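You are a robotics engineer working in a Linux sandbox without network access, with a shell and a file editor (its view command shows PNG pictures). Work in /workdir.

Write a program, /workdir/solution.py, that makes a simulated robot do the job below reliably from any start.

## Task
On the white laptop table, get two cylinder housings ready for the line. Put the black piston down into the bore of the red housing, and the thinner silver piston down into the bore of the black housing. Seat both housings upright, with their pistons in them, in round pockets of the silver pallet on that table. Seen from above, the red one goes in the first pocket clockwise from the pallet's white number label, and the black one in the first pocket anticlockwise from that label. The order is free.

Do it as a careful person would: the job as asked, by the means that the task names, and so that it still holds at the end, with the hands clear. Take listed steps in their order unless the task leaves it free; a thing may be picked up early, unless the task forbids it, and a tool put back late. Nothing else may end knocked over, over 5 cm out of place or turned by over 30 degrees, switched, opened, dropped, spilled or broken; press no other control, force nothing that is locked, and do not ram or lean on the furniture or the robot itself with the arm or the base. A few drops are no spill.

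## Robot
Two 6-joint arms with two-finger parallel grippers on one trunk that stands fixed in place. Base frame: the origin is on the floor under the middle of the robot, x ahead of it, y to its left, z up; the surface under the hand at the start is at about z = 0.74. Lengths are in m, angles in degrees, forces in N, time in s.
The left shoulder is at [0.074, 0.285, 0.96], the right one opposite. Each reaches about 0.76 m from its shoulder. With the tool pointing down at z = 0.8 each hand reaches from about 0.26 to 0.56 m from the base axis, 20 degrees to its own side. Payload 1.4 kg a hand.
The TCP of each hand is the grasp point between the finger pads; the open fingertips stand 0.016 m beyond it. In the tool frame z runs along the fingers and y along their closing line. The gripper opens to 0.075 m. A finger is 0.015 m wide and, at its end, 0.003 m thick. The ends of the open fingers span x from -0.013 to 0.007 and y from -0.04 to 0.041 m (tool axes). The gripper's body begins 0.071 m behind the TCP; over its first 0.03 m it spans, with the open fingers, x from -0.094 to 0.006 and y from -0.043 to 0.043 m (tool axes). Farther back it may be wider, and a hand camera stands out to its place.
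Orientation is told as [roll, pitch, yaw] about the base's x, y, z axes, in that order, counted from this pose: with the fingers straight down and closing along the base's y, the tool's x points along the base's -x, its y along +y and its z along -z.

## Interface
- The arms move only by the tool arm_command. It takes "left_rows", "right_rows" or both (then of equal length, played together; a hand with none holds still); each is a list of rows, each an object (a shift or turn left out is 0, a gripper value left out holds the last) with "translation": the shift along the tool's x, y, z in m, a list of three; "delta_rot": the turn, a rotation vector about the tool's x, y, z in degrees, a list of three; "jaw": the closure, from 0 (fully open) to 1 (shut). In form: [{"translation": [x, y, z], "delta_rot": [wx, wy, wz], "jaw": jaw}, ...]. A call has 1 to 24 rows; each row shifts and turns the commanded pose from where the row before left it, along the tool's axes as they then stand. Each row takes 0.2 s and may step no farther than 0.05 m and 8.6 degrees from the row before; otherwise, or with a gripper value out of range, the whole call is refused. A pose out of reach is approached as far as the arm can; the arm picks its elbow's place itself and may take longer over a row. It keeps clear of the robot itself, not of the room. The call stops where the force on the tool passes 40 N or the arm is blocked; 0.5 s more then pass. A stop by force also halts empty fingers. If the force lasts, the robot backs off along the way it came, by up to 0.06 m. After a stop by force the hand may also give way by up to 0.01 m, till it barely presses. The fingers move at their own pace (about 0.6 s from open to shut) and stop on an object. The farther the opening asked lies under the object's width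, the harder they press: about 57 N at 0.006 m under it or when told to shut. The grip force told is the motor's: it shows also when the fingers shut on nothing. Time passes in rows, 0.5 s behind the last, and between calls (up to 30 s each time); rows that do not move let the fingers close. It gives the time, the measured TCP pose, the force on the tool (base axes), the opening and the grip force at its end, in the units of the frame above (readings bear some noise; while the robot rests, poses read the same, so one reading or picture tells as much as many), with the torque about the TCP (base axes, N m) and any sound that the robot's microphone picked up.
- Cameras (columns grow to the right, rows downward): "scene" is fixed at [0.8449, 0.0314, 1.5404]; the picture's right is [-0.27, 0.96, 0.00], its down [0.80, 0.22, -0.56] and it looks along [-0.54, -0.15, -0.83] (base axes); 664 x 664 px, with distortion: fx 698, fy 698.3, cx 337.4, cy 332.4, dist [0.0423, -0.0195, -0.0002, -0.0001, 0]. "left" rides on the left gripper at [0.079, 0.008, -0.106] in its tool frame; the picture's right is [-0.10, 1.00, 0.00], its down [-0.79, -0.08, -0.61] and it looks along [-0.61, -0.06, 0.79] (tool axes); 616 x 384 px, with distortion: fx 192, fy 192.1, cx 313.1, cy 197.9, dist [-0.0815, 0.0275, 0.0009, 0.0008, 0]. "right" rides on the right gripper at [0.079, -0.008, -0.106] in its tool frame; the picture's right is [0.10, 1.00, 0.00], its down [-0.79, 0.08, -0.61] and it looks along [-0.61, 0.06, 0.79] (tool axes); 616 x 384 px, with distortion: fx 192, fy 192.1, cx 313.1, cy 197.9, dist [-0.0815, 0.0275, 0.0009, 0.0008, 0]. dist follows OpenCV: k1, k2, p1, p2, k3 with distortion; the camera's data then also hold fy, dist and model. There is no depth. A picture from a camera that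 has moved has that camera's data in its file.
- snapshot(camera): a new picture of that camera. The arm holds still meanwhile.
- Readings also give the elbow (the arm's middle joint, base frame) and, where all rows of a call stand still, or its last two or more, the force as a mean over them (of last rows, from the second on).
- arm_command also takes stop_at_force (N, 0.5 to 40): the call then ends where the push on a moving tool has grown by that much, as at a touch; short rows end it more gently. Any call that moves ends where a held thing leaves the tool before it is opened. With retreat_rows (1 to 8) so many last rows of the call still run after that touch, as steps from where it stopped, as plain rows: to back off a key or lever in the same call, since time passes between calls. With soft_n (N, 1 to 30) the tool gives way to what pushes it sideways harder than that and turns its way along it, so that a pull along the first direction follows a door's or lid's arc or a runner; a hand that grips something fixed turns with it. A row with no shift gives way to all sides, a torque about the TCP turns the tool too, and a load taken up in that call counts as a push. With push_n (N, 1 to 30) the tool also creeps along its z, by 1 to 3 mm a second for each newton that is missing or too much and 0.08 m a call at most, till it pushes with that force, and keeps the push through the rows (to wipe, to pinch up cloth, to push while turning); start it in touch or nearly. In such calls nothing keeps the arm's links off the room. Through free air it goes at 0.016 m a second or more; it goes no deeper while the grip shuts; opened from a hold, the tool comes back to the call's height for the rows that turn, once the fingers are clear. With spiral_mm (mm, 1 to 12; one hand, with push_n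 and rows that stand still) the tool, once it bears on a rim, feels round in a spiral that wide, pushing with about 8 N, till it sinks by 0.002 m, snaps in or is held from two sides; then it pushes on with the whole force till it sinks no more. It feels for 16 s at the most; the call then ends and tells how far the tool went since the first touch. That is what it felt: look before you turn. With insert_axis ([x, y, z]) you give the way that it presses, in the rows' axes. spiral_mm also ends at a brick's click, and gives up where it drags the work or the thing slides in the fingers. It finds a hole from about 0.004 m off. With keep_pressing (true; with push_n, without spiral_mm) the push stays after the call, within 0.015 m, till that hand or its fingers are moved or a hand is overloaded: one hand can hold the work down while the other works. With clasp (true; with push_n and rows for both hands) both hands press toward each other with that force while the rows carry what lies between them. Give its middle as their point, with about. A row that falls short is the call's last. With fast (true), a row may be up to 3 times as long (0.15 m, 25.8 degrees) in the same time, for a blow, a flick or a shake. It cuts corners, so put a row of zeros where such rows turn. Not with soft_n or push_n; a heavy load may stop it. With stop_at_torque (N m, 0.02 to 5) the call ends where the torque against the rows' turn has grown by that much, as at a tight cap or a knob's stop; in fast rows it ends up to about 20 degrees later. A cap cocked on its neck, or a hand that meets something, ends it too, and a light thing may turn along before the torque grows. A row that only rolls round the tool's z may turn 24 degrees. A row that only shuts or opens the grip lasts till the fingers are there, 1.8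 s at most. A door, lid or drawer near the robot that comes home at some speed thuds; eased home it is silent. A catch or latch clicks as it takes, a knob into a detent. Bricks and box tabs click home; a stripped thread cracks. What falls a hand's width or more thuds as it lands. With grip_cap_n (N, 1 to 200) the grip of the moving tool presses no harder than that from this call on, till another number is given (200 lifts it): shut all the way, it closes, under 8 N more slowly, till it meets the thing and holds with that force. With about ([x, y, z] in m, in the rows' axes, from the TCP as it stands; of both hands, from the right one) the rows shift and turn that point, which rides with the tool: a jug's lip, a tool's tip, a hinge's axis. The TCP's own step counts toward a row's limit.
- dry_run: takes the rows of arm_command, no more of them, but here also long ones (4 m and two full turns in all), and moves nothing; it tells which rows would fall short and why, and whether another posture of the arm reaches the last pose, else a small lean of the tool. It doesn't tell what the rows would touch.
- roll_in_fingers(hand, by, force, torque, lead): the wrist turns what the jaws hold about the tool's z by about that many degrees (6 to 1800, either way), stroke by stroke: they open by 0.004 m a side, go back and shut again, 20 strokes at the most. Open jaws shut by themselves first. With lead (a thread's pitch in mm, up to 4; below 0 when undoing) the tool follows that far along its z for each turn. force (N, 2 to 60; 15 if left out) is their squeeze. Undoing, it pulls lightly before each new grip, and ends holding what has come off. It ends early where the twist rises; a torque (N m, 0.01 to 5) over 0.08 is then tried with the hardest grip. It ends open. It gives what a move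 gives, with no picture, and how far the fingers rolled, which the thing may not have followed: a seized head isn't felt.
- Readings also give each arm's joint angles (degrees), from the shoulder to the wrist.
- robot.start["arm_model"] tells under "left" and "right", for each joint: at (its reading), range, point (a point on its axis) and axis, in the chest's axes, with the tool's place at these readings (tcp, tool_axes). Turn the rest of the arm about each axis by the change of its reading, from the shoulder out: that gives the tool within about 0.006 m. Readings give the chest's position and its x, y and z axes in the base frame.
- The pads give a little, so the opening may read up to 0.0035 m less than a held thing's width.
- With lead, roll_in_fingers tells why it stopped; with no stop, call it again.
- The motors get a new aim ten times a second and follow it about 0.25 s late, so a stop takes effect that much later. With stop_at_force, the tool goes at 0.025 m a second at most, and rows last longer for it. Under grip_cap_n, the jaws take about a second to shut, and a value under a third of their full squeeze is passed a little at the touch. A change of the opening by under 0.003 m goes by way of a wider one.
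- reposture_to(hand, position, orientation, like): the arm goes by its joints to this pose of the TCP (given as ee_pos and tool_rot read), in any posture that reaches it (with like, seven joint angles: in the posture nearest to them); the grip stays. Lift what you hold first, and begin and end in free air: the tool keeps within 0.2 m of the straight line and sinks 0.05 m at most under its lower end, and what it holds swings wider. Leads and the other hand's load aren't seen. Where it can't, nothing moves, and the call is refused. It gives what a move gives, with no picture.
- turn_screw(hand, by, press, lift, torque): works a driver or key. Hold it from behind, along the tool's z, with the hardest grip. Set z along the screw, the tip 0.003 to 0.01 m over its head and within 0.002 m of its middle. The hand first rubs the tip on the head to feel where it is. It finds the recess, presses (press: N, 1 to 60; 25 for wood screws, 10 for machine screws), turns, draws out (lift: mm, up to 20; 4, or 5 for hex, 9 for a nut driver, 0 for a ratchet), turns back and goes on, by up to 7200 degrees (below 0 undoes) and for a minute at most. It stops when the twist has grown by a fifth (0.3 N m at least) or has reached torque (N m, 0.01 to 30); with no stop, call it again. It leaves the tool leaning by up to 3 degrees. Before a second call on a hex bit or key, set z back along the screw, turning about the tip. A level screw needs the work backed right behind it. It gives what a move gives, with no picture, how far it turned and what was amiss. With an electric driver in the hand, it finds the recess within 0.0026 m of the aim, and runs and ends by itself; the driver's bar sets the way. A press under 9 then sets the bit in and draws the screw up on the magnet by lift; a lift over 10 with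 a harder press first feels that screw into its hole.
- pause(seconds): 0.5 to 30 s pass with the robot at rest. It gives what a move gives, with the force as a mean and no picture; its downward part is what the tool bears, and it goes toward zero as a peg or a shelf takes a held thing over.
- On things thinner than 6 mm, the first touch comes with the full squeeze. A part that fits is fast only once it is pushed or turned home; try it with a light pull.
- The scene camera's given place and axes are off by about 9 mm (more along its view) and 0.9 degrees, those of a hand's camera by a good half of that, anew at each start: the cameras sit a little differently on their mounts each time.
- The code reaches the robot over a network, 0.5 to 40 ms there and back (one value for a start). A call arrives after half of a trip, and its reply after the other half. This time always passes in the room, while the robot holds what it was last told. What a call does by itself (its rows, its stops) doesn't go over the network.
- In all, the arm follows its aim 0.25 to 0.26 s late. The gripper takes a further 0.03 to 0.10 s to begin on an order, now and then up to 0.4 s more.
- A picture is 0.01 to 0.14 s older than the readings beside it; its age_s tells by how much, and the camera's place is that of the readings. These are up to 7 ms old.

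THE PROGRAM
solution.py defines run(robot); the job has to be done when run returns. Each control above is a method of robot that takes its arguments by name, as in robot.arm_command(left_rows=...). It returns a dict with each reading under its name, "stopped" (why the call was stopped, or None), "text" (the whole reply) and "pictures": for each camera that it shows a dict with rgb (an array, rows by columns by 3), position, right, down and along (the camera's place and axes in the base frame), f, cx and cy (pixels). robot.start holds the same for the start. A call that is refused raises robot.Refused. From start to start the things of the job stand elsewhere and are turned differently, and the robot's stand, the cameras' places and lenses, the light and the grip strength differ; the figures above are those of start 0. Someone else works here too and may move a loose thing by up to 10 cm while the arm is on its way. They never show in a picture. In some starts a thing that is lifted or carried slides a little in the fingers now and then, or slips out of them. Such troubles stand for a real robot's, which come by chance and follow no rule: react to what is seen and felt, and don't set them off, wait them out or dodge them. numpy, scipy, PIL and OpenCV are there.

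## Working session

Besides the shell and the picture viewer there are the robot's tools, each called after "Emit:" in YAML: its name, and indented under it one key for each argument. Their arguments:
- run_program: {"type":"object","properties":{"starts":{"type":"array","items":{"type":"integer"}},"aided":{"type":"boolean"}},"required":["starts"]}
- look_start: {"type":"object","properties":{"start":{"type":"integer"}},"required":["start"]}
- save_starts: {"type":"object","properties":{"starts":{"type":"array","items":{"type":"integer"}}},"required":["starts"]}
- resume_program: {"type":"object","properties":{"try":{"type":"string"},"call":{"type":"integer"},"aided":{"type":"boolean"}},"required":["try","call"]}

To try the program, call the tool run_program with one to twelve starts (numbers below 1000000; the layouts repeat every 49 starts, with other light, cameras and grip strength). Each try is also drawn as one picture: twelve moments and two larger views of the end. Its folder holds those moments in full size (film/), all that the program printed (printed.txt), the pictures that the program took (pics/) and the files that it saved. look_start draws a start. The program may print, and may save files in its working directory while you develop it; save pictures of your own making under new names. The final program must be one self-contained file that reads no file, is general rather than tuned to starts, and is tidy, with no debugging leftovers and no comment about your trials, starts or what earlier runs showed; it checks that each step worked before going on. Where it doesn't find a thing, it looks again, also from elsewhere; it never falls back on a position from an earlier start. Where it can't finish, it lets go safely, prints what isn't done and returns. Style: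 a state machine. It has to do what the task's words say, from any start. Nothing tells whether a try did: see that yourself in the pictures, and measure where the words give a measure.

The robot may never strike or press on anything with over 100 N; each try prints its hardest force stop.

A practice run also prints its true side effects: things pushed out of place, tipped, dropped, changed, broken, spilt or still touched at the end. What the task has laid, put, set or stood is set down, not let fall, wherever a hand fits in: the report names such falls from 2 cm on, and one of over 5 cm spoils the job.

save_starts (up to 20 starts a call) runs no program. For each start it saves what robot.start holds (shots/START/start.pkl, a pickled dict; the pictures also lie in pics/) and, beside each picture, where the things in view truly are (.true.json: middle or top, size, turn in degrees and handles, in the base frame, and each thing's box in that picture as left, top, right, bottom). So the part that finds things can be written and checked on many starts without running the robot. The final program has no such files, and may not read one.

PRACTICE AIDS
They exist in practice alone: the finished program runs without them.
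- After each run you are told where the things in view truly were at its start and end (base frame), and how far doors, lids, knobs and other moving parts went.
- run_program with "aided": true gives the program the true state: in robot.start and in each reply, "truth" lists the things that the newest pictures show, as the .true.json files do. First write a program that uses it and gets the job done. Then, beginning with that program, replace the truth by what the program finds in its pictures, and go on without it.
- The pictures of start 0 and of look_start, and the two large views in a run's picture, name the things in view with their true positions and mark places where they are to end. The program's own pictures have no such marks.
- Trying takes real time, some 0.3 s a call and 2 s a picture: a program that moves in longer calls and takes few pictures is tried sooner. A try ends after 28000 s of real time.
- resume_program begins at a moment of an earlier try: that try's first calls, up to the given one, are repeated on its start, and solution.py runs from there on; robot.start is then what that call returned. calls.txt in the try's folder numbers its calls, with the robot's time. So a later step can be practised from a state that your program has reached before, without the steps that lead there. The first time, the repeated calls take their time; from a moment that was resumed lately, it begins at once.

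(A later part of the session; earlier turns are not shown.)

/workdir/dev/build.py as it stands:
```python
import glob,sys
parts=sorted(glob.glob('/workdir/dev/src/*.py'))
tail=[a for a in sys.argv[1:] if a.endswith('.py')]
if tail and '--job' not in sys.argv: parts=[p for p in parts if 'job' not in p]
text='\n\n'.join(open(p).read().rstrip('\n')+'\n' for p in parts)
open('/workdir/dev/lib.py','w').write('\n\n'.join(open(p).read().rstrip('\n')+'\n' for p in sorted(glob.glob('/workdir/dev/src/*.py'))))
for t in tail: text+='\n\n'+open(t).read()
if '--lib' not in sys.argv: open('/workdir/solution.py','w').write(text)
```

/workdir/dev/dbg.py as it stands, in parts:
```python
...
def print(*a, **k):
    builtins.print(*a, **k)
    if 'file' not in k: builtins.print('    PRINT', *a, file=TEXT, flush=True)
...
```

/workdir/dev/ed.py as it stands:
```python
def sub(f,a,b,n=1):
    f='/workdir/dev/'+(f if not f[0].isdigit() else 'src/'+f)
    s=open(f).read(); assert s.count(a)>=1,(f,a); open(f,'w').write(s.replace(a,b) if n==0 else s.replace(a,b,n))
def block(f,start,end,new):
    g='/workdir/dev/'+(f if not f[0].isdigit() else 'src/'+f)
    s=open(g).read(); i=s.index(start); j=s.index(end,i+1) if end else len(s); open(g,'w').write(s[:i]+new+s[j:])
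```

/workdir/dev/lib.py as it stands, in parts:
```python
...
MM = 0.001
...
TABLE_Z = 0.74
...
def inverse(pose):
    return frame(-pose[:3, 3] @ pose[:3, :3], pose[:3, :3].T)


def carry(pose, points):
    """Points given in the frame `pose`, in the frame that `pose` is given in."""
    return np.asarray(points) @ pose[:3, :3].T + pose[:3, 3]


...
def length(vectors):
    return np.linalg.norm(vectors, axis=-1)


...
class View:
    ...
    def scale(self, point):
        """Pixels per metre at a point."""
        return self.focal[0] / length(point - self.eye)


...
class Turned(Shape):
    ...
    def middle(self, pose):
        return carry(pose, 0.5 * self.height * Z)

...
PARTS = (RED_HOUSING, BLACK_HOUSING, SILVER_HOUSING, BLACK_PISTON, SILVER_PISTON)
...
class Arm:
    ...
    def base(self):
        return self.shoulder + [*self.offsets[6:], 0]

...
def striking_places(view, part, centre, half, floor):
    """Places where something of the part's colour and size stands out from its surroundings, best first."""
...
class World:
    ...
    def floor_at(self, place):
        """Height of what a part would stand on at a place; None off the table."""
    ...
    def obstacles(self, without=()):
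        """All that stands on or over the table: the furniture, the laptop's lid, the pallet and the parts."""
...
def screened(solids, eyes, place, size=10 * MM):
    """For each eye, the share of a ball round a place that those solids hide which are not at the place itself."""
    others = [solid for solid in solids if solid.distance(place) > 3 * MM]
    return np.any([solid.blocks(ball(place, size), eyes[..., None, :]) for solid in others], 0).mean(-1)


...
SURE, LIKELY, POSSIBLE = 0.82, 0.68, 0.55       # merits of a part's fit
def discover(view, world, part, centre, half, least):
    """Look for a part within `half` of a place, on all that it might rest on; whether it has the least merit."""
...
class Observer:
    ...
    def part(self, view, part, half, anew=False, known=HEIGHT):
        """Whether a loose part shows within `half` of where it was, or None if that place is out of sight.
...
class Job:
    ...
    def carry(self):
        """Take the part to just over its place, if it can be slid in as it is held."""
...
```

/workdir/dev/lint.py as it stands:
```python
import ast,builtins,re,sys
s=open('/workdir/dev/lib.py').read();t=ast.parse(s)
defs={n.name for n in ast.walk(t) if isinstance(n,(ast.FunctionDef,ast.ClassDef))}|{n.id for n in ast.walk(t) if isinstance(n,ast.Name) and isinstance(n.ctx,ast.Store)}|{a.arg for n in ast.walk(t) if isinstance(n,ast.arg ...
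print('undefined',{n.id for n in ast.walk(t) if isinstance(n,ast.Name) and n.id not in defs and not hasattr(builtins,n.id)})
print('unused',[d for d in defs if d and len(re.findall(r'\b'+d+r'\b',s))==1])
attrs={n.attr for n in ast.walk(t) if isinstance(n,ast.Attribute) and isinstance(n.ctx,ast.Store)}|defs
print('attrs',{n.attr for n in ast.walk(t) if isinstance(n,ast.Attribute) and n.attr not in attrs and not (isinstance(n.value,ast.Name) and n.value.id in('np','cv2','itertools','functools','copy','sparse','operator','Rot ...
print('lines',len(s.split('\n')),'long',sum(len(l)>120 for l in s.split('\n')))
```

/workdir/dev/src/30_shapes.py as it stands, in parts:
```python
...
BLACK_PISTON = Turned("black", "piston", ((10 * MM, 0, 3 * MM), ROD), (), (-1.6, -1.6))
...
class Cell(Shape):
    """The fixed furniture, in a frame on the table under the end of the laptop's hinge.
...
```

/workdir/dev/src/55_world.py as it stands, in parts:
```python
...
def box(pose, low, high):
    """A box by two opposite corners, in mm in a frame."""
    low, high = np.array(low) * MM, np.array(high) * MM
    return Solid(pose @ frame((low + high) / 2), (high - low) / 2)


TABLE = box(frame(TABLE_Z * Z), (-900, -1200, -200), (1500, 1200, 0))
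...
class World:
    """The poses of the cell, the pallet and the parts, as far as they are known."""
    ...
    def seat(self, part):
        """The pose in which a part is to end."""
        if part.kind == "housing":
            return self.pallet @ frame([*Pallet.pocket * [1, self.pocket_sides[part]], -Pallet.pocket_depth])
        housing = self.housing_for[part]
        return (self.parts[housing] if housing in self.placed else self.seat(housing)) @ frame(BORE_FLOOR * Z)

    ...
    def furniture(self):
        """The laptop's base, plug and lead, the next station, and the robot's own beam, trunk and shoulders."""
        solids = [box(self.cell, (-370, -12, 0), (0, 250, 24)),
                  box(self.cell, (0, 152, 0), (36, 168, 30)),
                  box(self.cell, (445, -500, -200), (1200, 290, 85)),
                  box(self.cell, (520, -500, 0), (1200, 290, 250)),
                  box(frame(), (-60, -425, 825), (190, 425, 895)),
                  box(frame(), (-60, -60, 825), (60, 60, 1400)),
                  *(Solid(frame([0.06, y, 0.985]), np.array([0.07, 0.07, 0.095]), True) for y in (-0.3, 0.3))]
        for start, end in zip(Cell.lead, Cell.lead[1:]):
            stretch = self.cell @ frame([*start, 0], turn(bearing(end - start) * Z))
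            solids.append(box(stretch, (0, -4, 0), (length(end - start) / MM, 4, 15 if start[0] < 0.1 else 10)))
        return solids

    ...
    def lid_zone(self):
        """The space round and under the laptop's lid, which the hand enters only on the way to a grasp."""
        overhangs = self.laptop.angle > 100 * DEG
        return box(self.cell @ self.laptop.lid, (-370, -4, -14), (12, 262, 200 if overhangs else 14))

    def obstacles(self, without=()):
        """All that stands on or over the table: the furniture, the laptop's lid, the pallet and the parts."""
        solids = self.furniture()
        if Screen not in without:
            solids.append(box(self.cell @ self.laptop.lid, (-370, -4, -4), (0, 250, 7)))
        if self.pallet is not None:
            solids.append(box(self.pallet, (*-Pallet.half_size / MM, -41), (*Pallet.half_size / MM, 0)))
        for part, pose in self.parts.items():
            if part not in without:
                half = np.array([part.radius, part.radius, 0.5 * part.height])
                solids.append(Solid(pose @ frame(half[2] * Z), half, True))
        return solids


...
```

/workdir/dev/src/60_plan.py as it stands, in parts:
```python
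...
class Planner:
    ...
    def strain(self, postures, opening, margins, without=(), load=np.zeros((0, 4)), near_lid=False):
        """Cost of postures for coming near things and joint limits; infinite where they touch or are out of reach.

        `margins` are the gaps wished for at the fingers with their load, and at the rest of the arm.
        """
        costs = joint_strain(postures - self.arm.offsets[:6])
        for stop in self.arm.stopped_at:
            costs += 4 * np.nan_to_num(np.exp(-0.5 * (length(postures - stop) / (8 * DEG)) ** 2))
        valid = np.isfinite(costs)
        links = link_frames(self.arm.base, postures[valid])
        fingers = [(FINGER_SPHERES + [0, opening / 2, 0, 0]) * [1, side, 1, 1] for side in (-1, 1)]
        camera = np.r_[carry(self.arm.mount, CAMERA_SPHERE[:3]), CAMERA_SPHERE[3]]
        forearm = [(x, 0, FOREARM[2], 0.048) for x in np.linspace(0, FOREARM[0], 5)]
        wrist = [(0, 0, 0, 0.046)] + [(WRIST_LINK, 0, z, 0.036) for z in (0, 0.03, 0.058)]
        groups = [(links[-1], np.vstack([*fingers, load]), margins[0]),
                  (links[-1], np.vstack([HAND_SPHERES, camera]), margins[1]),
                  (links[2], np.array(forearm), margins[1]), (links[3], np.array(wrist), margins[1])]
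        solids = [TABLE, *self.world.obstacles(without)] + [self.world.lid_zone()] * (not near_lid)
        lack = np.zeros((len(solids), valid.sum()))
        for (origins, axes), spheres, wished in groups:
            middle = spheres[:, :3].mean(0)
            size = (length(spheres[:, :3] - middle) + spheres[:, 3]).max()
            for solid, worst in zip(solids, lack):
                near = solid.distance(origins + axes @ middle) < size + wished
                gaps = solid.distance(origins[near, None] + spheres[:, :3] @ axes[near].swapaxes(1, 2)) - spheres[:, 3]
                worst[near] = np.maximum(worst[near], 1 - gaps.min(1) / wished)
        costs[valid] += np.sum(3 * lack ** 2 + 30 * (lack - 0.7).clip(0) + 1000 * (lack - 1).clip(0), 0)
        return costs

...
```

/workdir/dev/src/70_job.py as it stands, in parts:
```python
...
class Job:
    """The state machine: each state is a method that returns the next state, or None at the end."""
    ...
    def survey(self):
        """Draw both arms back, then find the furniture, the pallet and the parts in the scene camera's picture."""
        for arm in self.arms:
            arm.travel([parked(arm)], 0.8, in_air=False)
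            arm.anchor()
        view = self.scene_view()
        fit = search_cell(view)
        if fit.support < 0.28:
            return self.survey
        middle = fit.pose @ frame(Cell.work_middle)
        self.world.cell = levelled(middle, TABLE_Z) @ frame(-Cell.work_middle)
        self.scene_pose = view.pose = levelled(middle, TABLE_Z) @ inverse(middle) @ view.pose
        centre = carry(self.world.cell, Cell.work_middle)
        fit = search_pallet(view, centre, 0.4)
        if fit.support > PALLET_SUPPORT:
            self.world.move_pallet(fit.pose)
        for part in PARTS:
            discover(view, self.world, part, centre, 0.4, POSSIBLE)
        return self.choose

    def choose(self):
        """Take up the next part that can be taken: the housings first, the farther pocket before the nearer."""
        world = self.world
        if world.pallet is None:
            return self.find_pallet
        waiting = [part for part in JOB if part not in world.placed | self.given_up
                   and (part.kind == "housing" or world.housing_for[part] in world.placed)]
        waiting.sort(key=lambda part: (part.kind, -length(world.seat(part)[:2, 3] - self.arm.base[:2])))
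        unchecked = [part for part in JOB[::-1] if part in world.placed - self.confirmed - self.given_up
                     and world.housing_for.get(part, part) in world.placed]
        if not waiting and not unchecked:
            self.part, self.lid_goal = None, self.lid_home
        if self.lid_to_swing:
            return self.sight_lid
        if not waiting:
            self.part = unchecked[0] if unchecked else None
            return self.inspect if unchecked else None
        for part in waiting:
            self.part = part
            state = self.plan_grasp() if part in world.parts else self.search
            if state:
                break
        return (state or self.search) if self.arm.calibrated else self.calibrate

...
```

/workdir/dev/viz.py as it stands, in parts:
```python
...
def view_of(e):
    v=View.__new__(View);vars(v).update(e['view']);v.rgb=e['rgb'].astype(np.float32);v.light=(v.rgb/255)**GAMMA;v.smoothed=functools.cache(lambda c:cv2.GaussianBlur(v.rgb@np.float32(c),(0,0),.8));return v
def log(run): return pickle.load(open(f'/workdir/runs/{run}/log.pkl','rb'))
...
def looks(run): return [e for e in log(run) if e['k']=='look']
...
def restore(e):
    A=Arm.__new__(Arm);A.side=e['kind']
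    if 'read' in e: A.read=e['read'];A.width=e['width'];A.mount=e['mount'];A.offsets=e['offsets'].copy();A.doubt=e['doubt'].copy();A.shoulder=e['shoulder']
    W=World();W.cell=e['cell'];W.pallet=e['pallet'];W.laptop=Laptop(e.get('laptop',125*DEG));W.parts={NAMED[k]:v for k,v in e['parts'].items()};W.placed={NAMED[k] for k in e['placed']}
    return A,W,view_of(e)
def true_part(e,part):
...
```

View /tmp/a.png

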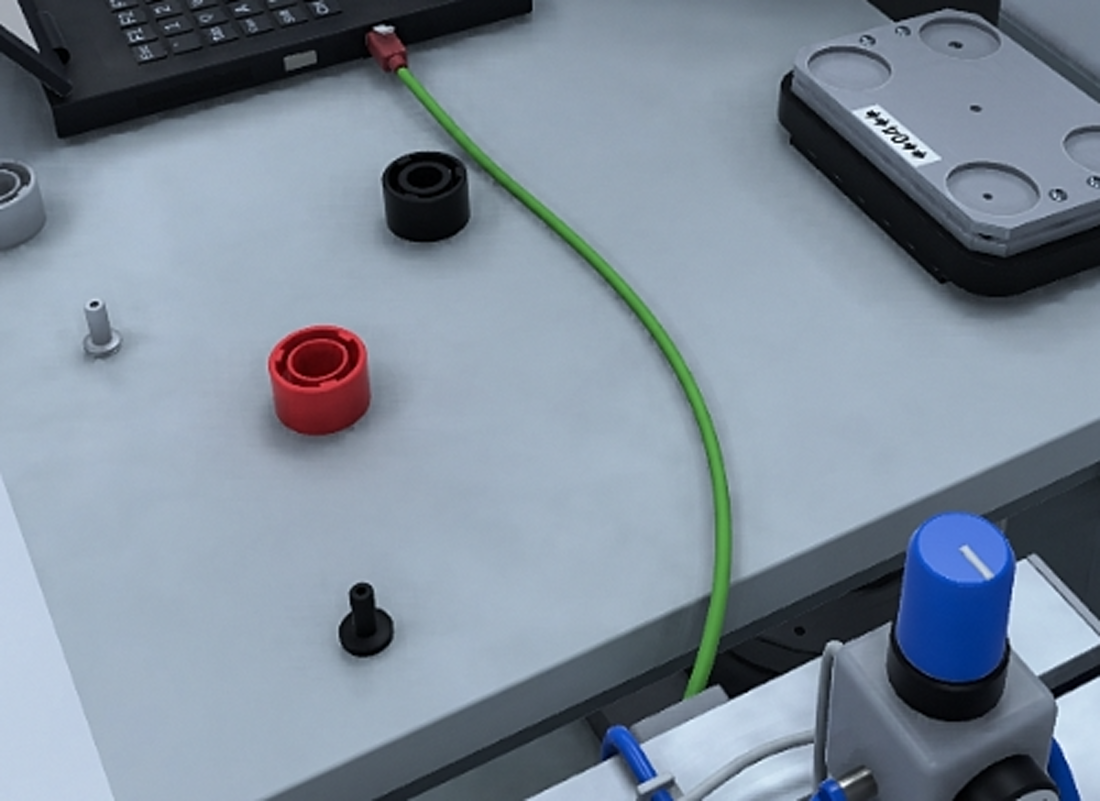

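```bash
cd /workdir/dev; cat > /tmp/t.py <<'EOF'
from viz import *
L=looks('037_start229')
A,W,v=restore(L[0]);_,W1,_=restore(L[1]);W.cell=W1.cell;W.pallet=W1.pallet
e=[e for e in L if e['kind']=='scene'][1];v.pose=view_of(e).pose
c=carry(W.cell,Cell.work_middle)
print('eye',carry(inverse(W.cell),v.eye))
for p in striking_places(v,BLACK_PISTON,c,.4,TABLE_Z):
    if length(p[:2]-[.645,-.075])<.03:
        print(p,carry(inverse(W.cell),p),W.floor_at(p),v.scale(p)*BLACK_PISTON.radius,[i for i,s in enumerate(W.obstacles()) if screened([s],v.eye,np.r_[p[:2],.764],0)])
EOF
PYTHONPATH=.:$PYTHONPATH python /tmp/t.py; grep -n "class Cell" -A32 src/30_shapes.py
```

```text
eye [ 0.78 -0.09  0.54]
[ 0.65 -0.07  0.75] [0.36 0.02 0.01] 0.74 11.906902307509425 [3]
183:class Cell(Shape):
184-    """The fixed furniture, in a frame on the table under the end of the laptop's hinge.
185-
186-    x runs along the hinge away from the laptop, y toward the front of the keyboard.
187-    """
188-    faint = 5.0
189-    table = np.array([[-570, -404], [410, -370], [385, 435], [-595, 401]]) * MM
190-    paper = np.array([[111, -298], [407, -288], [400, -77], [104, -87]]) * MM
191-    laptop = np.array([[-370, -12], [0, -12], [0, 250], [-370, 250]]) * MM
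192-    laptop_height, table_thickness = 24 * MM, 28 * MM
193-    lead = np.array([[35, 162], [100, 167], [190, 182], [250, 187], [310, 181], [370, 159], [430, 118]]) * MM
194-    work_middle = np.array([180, 130, 0]) * MM
195-
196-    @classmethod
197-    def outline(cls, eye):
198-        laptop = polygon(cls.laptop, 5 * MM, 1)
199-        laptop = laptop[laptop[:, 1] > cls.laptop[0, 1] + MM]
200-        laptop[:, 2] = cls.laptop_height * (np.sum((eye - laptop[:, :3]) * laptop[:, 6:9], 1) < 0)
201-        table = polygon(cls.table, 8 * MM, -1)
202-        table = table[table[:, 0] > -0.1]
203-        underside = table[np.sum((eye - table[:, :3]) * table[:, 6:9], 1) > 0.1]
204-        underside[:, 2], underside[:, 9] = -cls.table_thickness, 0
205-        return np.vstack([laptop, table, underside, polygon(cls.paper, 5 * MM, -1)])
206-
207-
208-class Screen(Shape):
209-    """The white part of the laptop's screen, in the frame of the lid: y runs up the lid, z out of its back."""
210-    faint = 10.0
211-    edges = placed_outline(frame(-3 * MM * Z),
212-                           polygon(np.array([[-355, 20], [-15, 20], [-15, 208], [-355, 208]]) * MM, 5 * MM, -1))
213-
214-    @classmethod
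215-    def outline(cls, eye):
```

```bash
cd /workdir/dev; cat > /tmp/e.py <<'EOF'
from ed import *
sub('55_world.py','''                  box(self.cell, (520, -500, 0), (1200, 290, 250)),
''','')
sub('55_world.py','''    def obstacles(self, without=()):''','''    def station_zone(self):
        """The space over the next station: its fittings stand in the arm's way there, but hide little."""
        return box(self.cell, (520, -500, 0), (1200, 290, 250))

    def obstacles(self, without=()):''')
sub('60_plan.py','''        solids = [TABLE, *self.world.obstacles(without)] + [self.world.lid_zone()] * (not near_lid)
''','''        zones = [self.world.station_zone()] + [self.world.lid_zone()] * (not near_lid)
        solids = [TABLE, *self.world.obstacles(without), *zones]
''')
sub('70_job.py','''        for part in PARTS:
            discover(view, self.world, part, centre, 0.4, POSSIBLE)
''','''        for least, part in itertools.product((SURE, POSSIBLE), PARTS):
            if part not in self.world.parts:
                discover(view, self.world, part, centre, 0.4, least)
''')
sub('70_job.py','''        """Take up the next part that can be taken: the housings first, the farther pocket before the nearer."""''',
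'''        """Take up the next part that can be taken: housings first, found before unfound, the farther pocket first."""''')
sub('70_job.py','''        waiting.sort(key=lambda part: (part.kind, -length(world.seat(part)[:2, 3] - self.arm.base[:2])))
''','''        waiting.sort(key=lambda part: (part.kind, part not in world.parts,
                                       -length(world.seat(part)[:2, 3] - self.arm.base[:2])))
''')
EOF
PYTHONPATH=.:$PYTHONPATH python /tmp/e.py; python build.py --lib; python lint.py | tail -1; grep -n "obstacles(\|furniture(" src/*.py | cut -c1-150
cat > sv.py <<'EOF'
# offline survey on the first scene picture of logged runs
from viz import *
import glob,sys,time
runs=sorted(glob.glob('../runs/03*/log.pkl'))[int(sys.argv[1])::2];seen=set()
for f in runs:
    run=f.split('/')[2]
    if run[4:] in seen: continue
    seen.add(run[4:])
    try: e=looks(run)[0]
    except Exception: continue
    if e['kind']!='scene' or not e['truth']: continue
    J=Job.__new__(Job);J.arms=[];J.world=World();J.scene_view=lambda:view_of(e)
    J.survey();W=J.world;o=''
    d={p:(p.middle(W.parts[p])-true_part(e,p)['centre'])[:2] for p in PARTS if p in W.parts and true_part(e,p)}
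    m=np.median(list(d.values()),0)
    for p in PARTS:
        if p not in W.parts: o+=f' {p}: none'
        elif p in d and length(d[p]-m)>.012: o+=f' {p}: off {length(d[p]-m)/MM:.0f}'
    print(run,int(run[9:])%49,o,flush=True)
EOF
(python sv.py 0 > /tmp/s0.txt & python sv.py 1 > /tmp/s1.txt; wait); cat /tmp/s0.txt /tmp/s1.txt | wc -l; cat /tmp/s0.txt /tmp/s1.txt | grep :
```

```text
lines 2409 long 0
src/55_world.py:81:    def furniture(self):
src/55_world.py:107:    def obstacles(self, without=()):
src/55_world.py:109:        solids = self.furniture()
src/60_plan.py:153:        solids = [TABLE, *self.world.obstacles(without), *zones]
src/60_plan.py:229:        costs += 12 * screened(self.world.obstacles(), target - sights, target)
src/60_plan.py:258:        gaps = np.min([solid.distance(spots) for solid in self.world.obstacles([part])], 0) - part.radius
src/60_plan.py:302:        behind_things = screened(self.world.obstacles(), (tools @ self.arm.mount)[:, :3, 3], place)
src/60_plan.py:309:        near = [solid for solid in self.world.obstacles([part]) if solid.distance(foot) < 0.15]
src/65_watch.py:14:    solids = world.obstacles([part])
src/65_watch.py:120:        in_sight = clear.shows(pixels).mean() - screened(world.obstacles(), view.eye, middle, 8 * MM) > 0.6
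60
030_start17 17  silver piston: off 468
031_start17 17  silver piston: off 469
037_start226 30  silver piston: off 106
```

```bash
cd /workdir/dev; cp -r src bak/src_038; python build.py dbg.py --job
```

```text
(no output)
```

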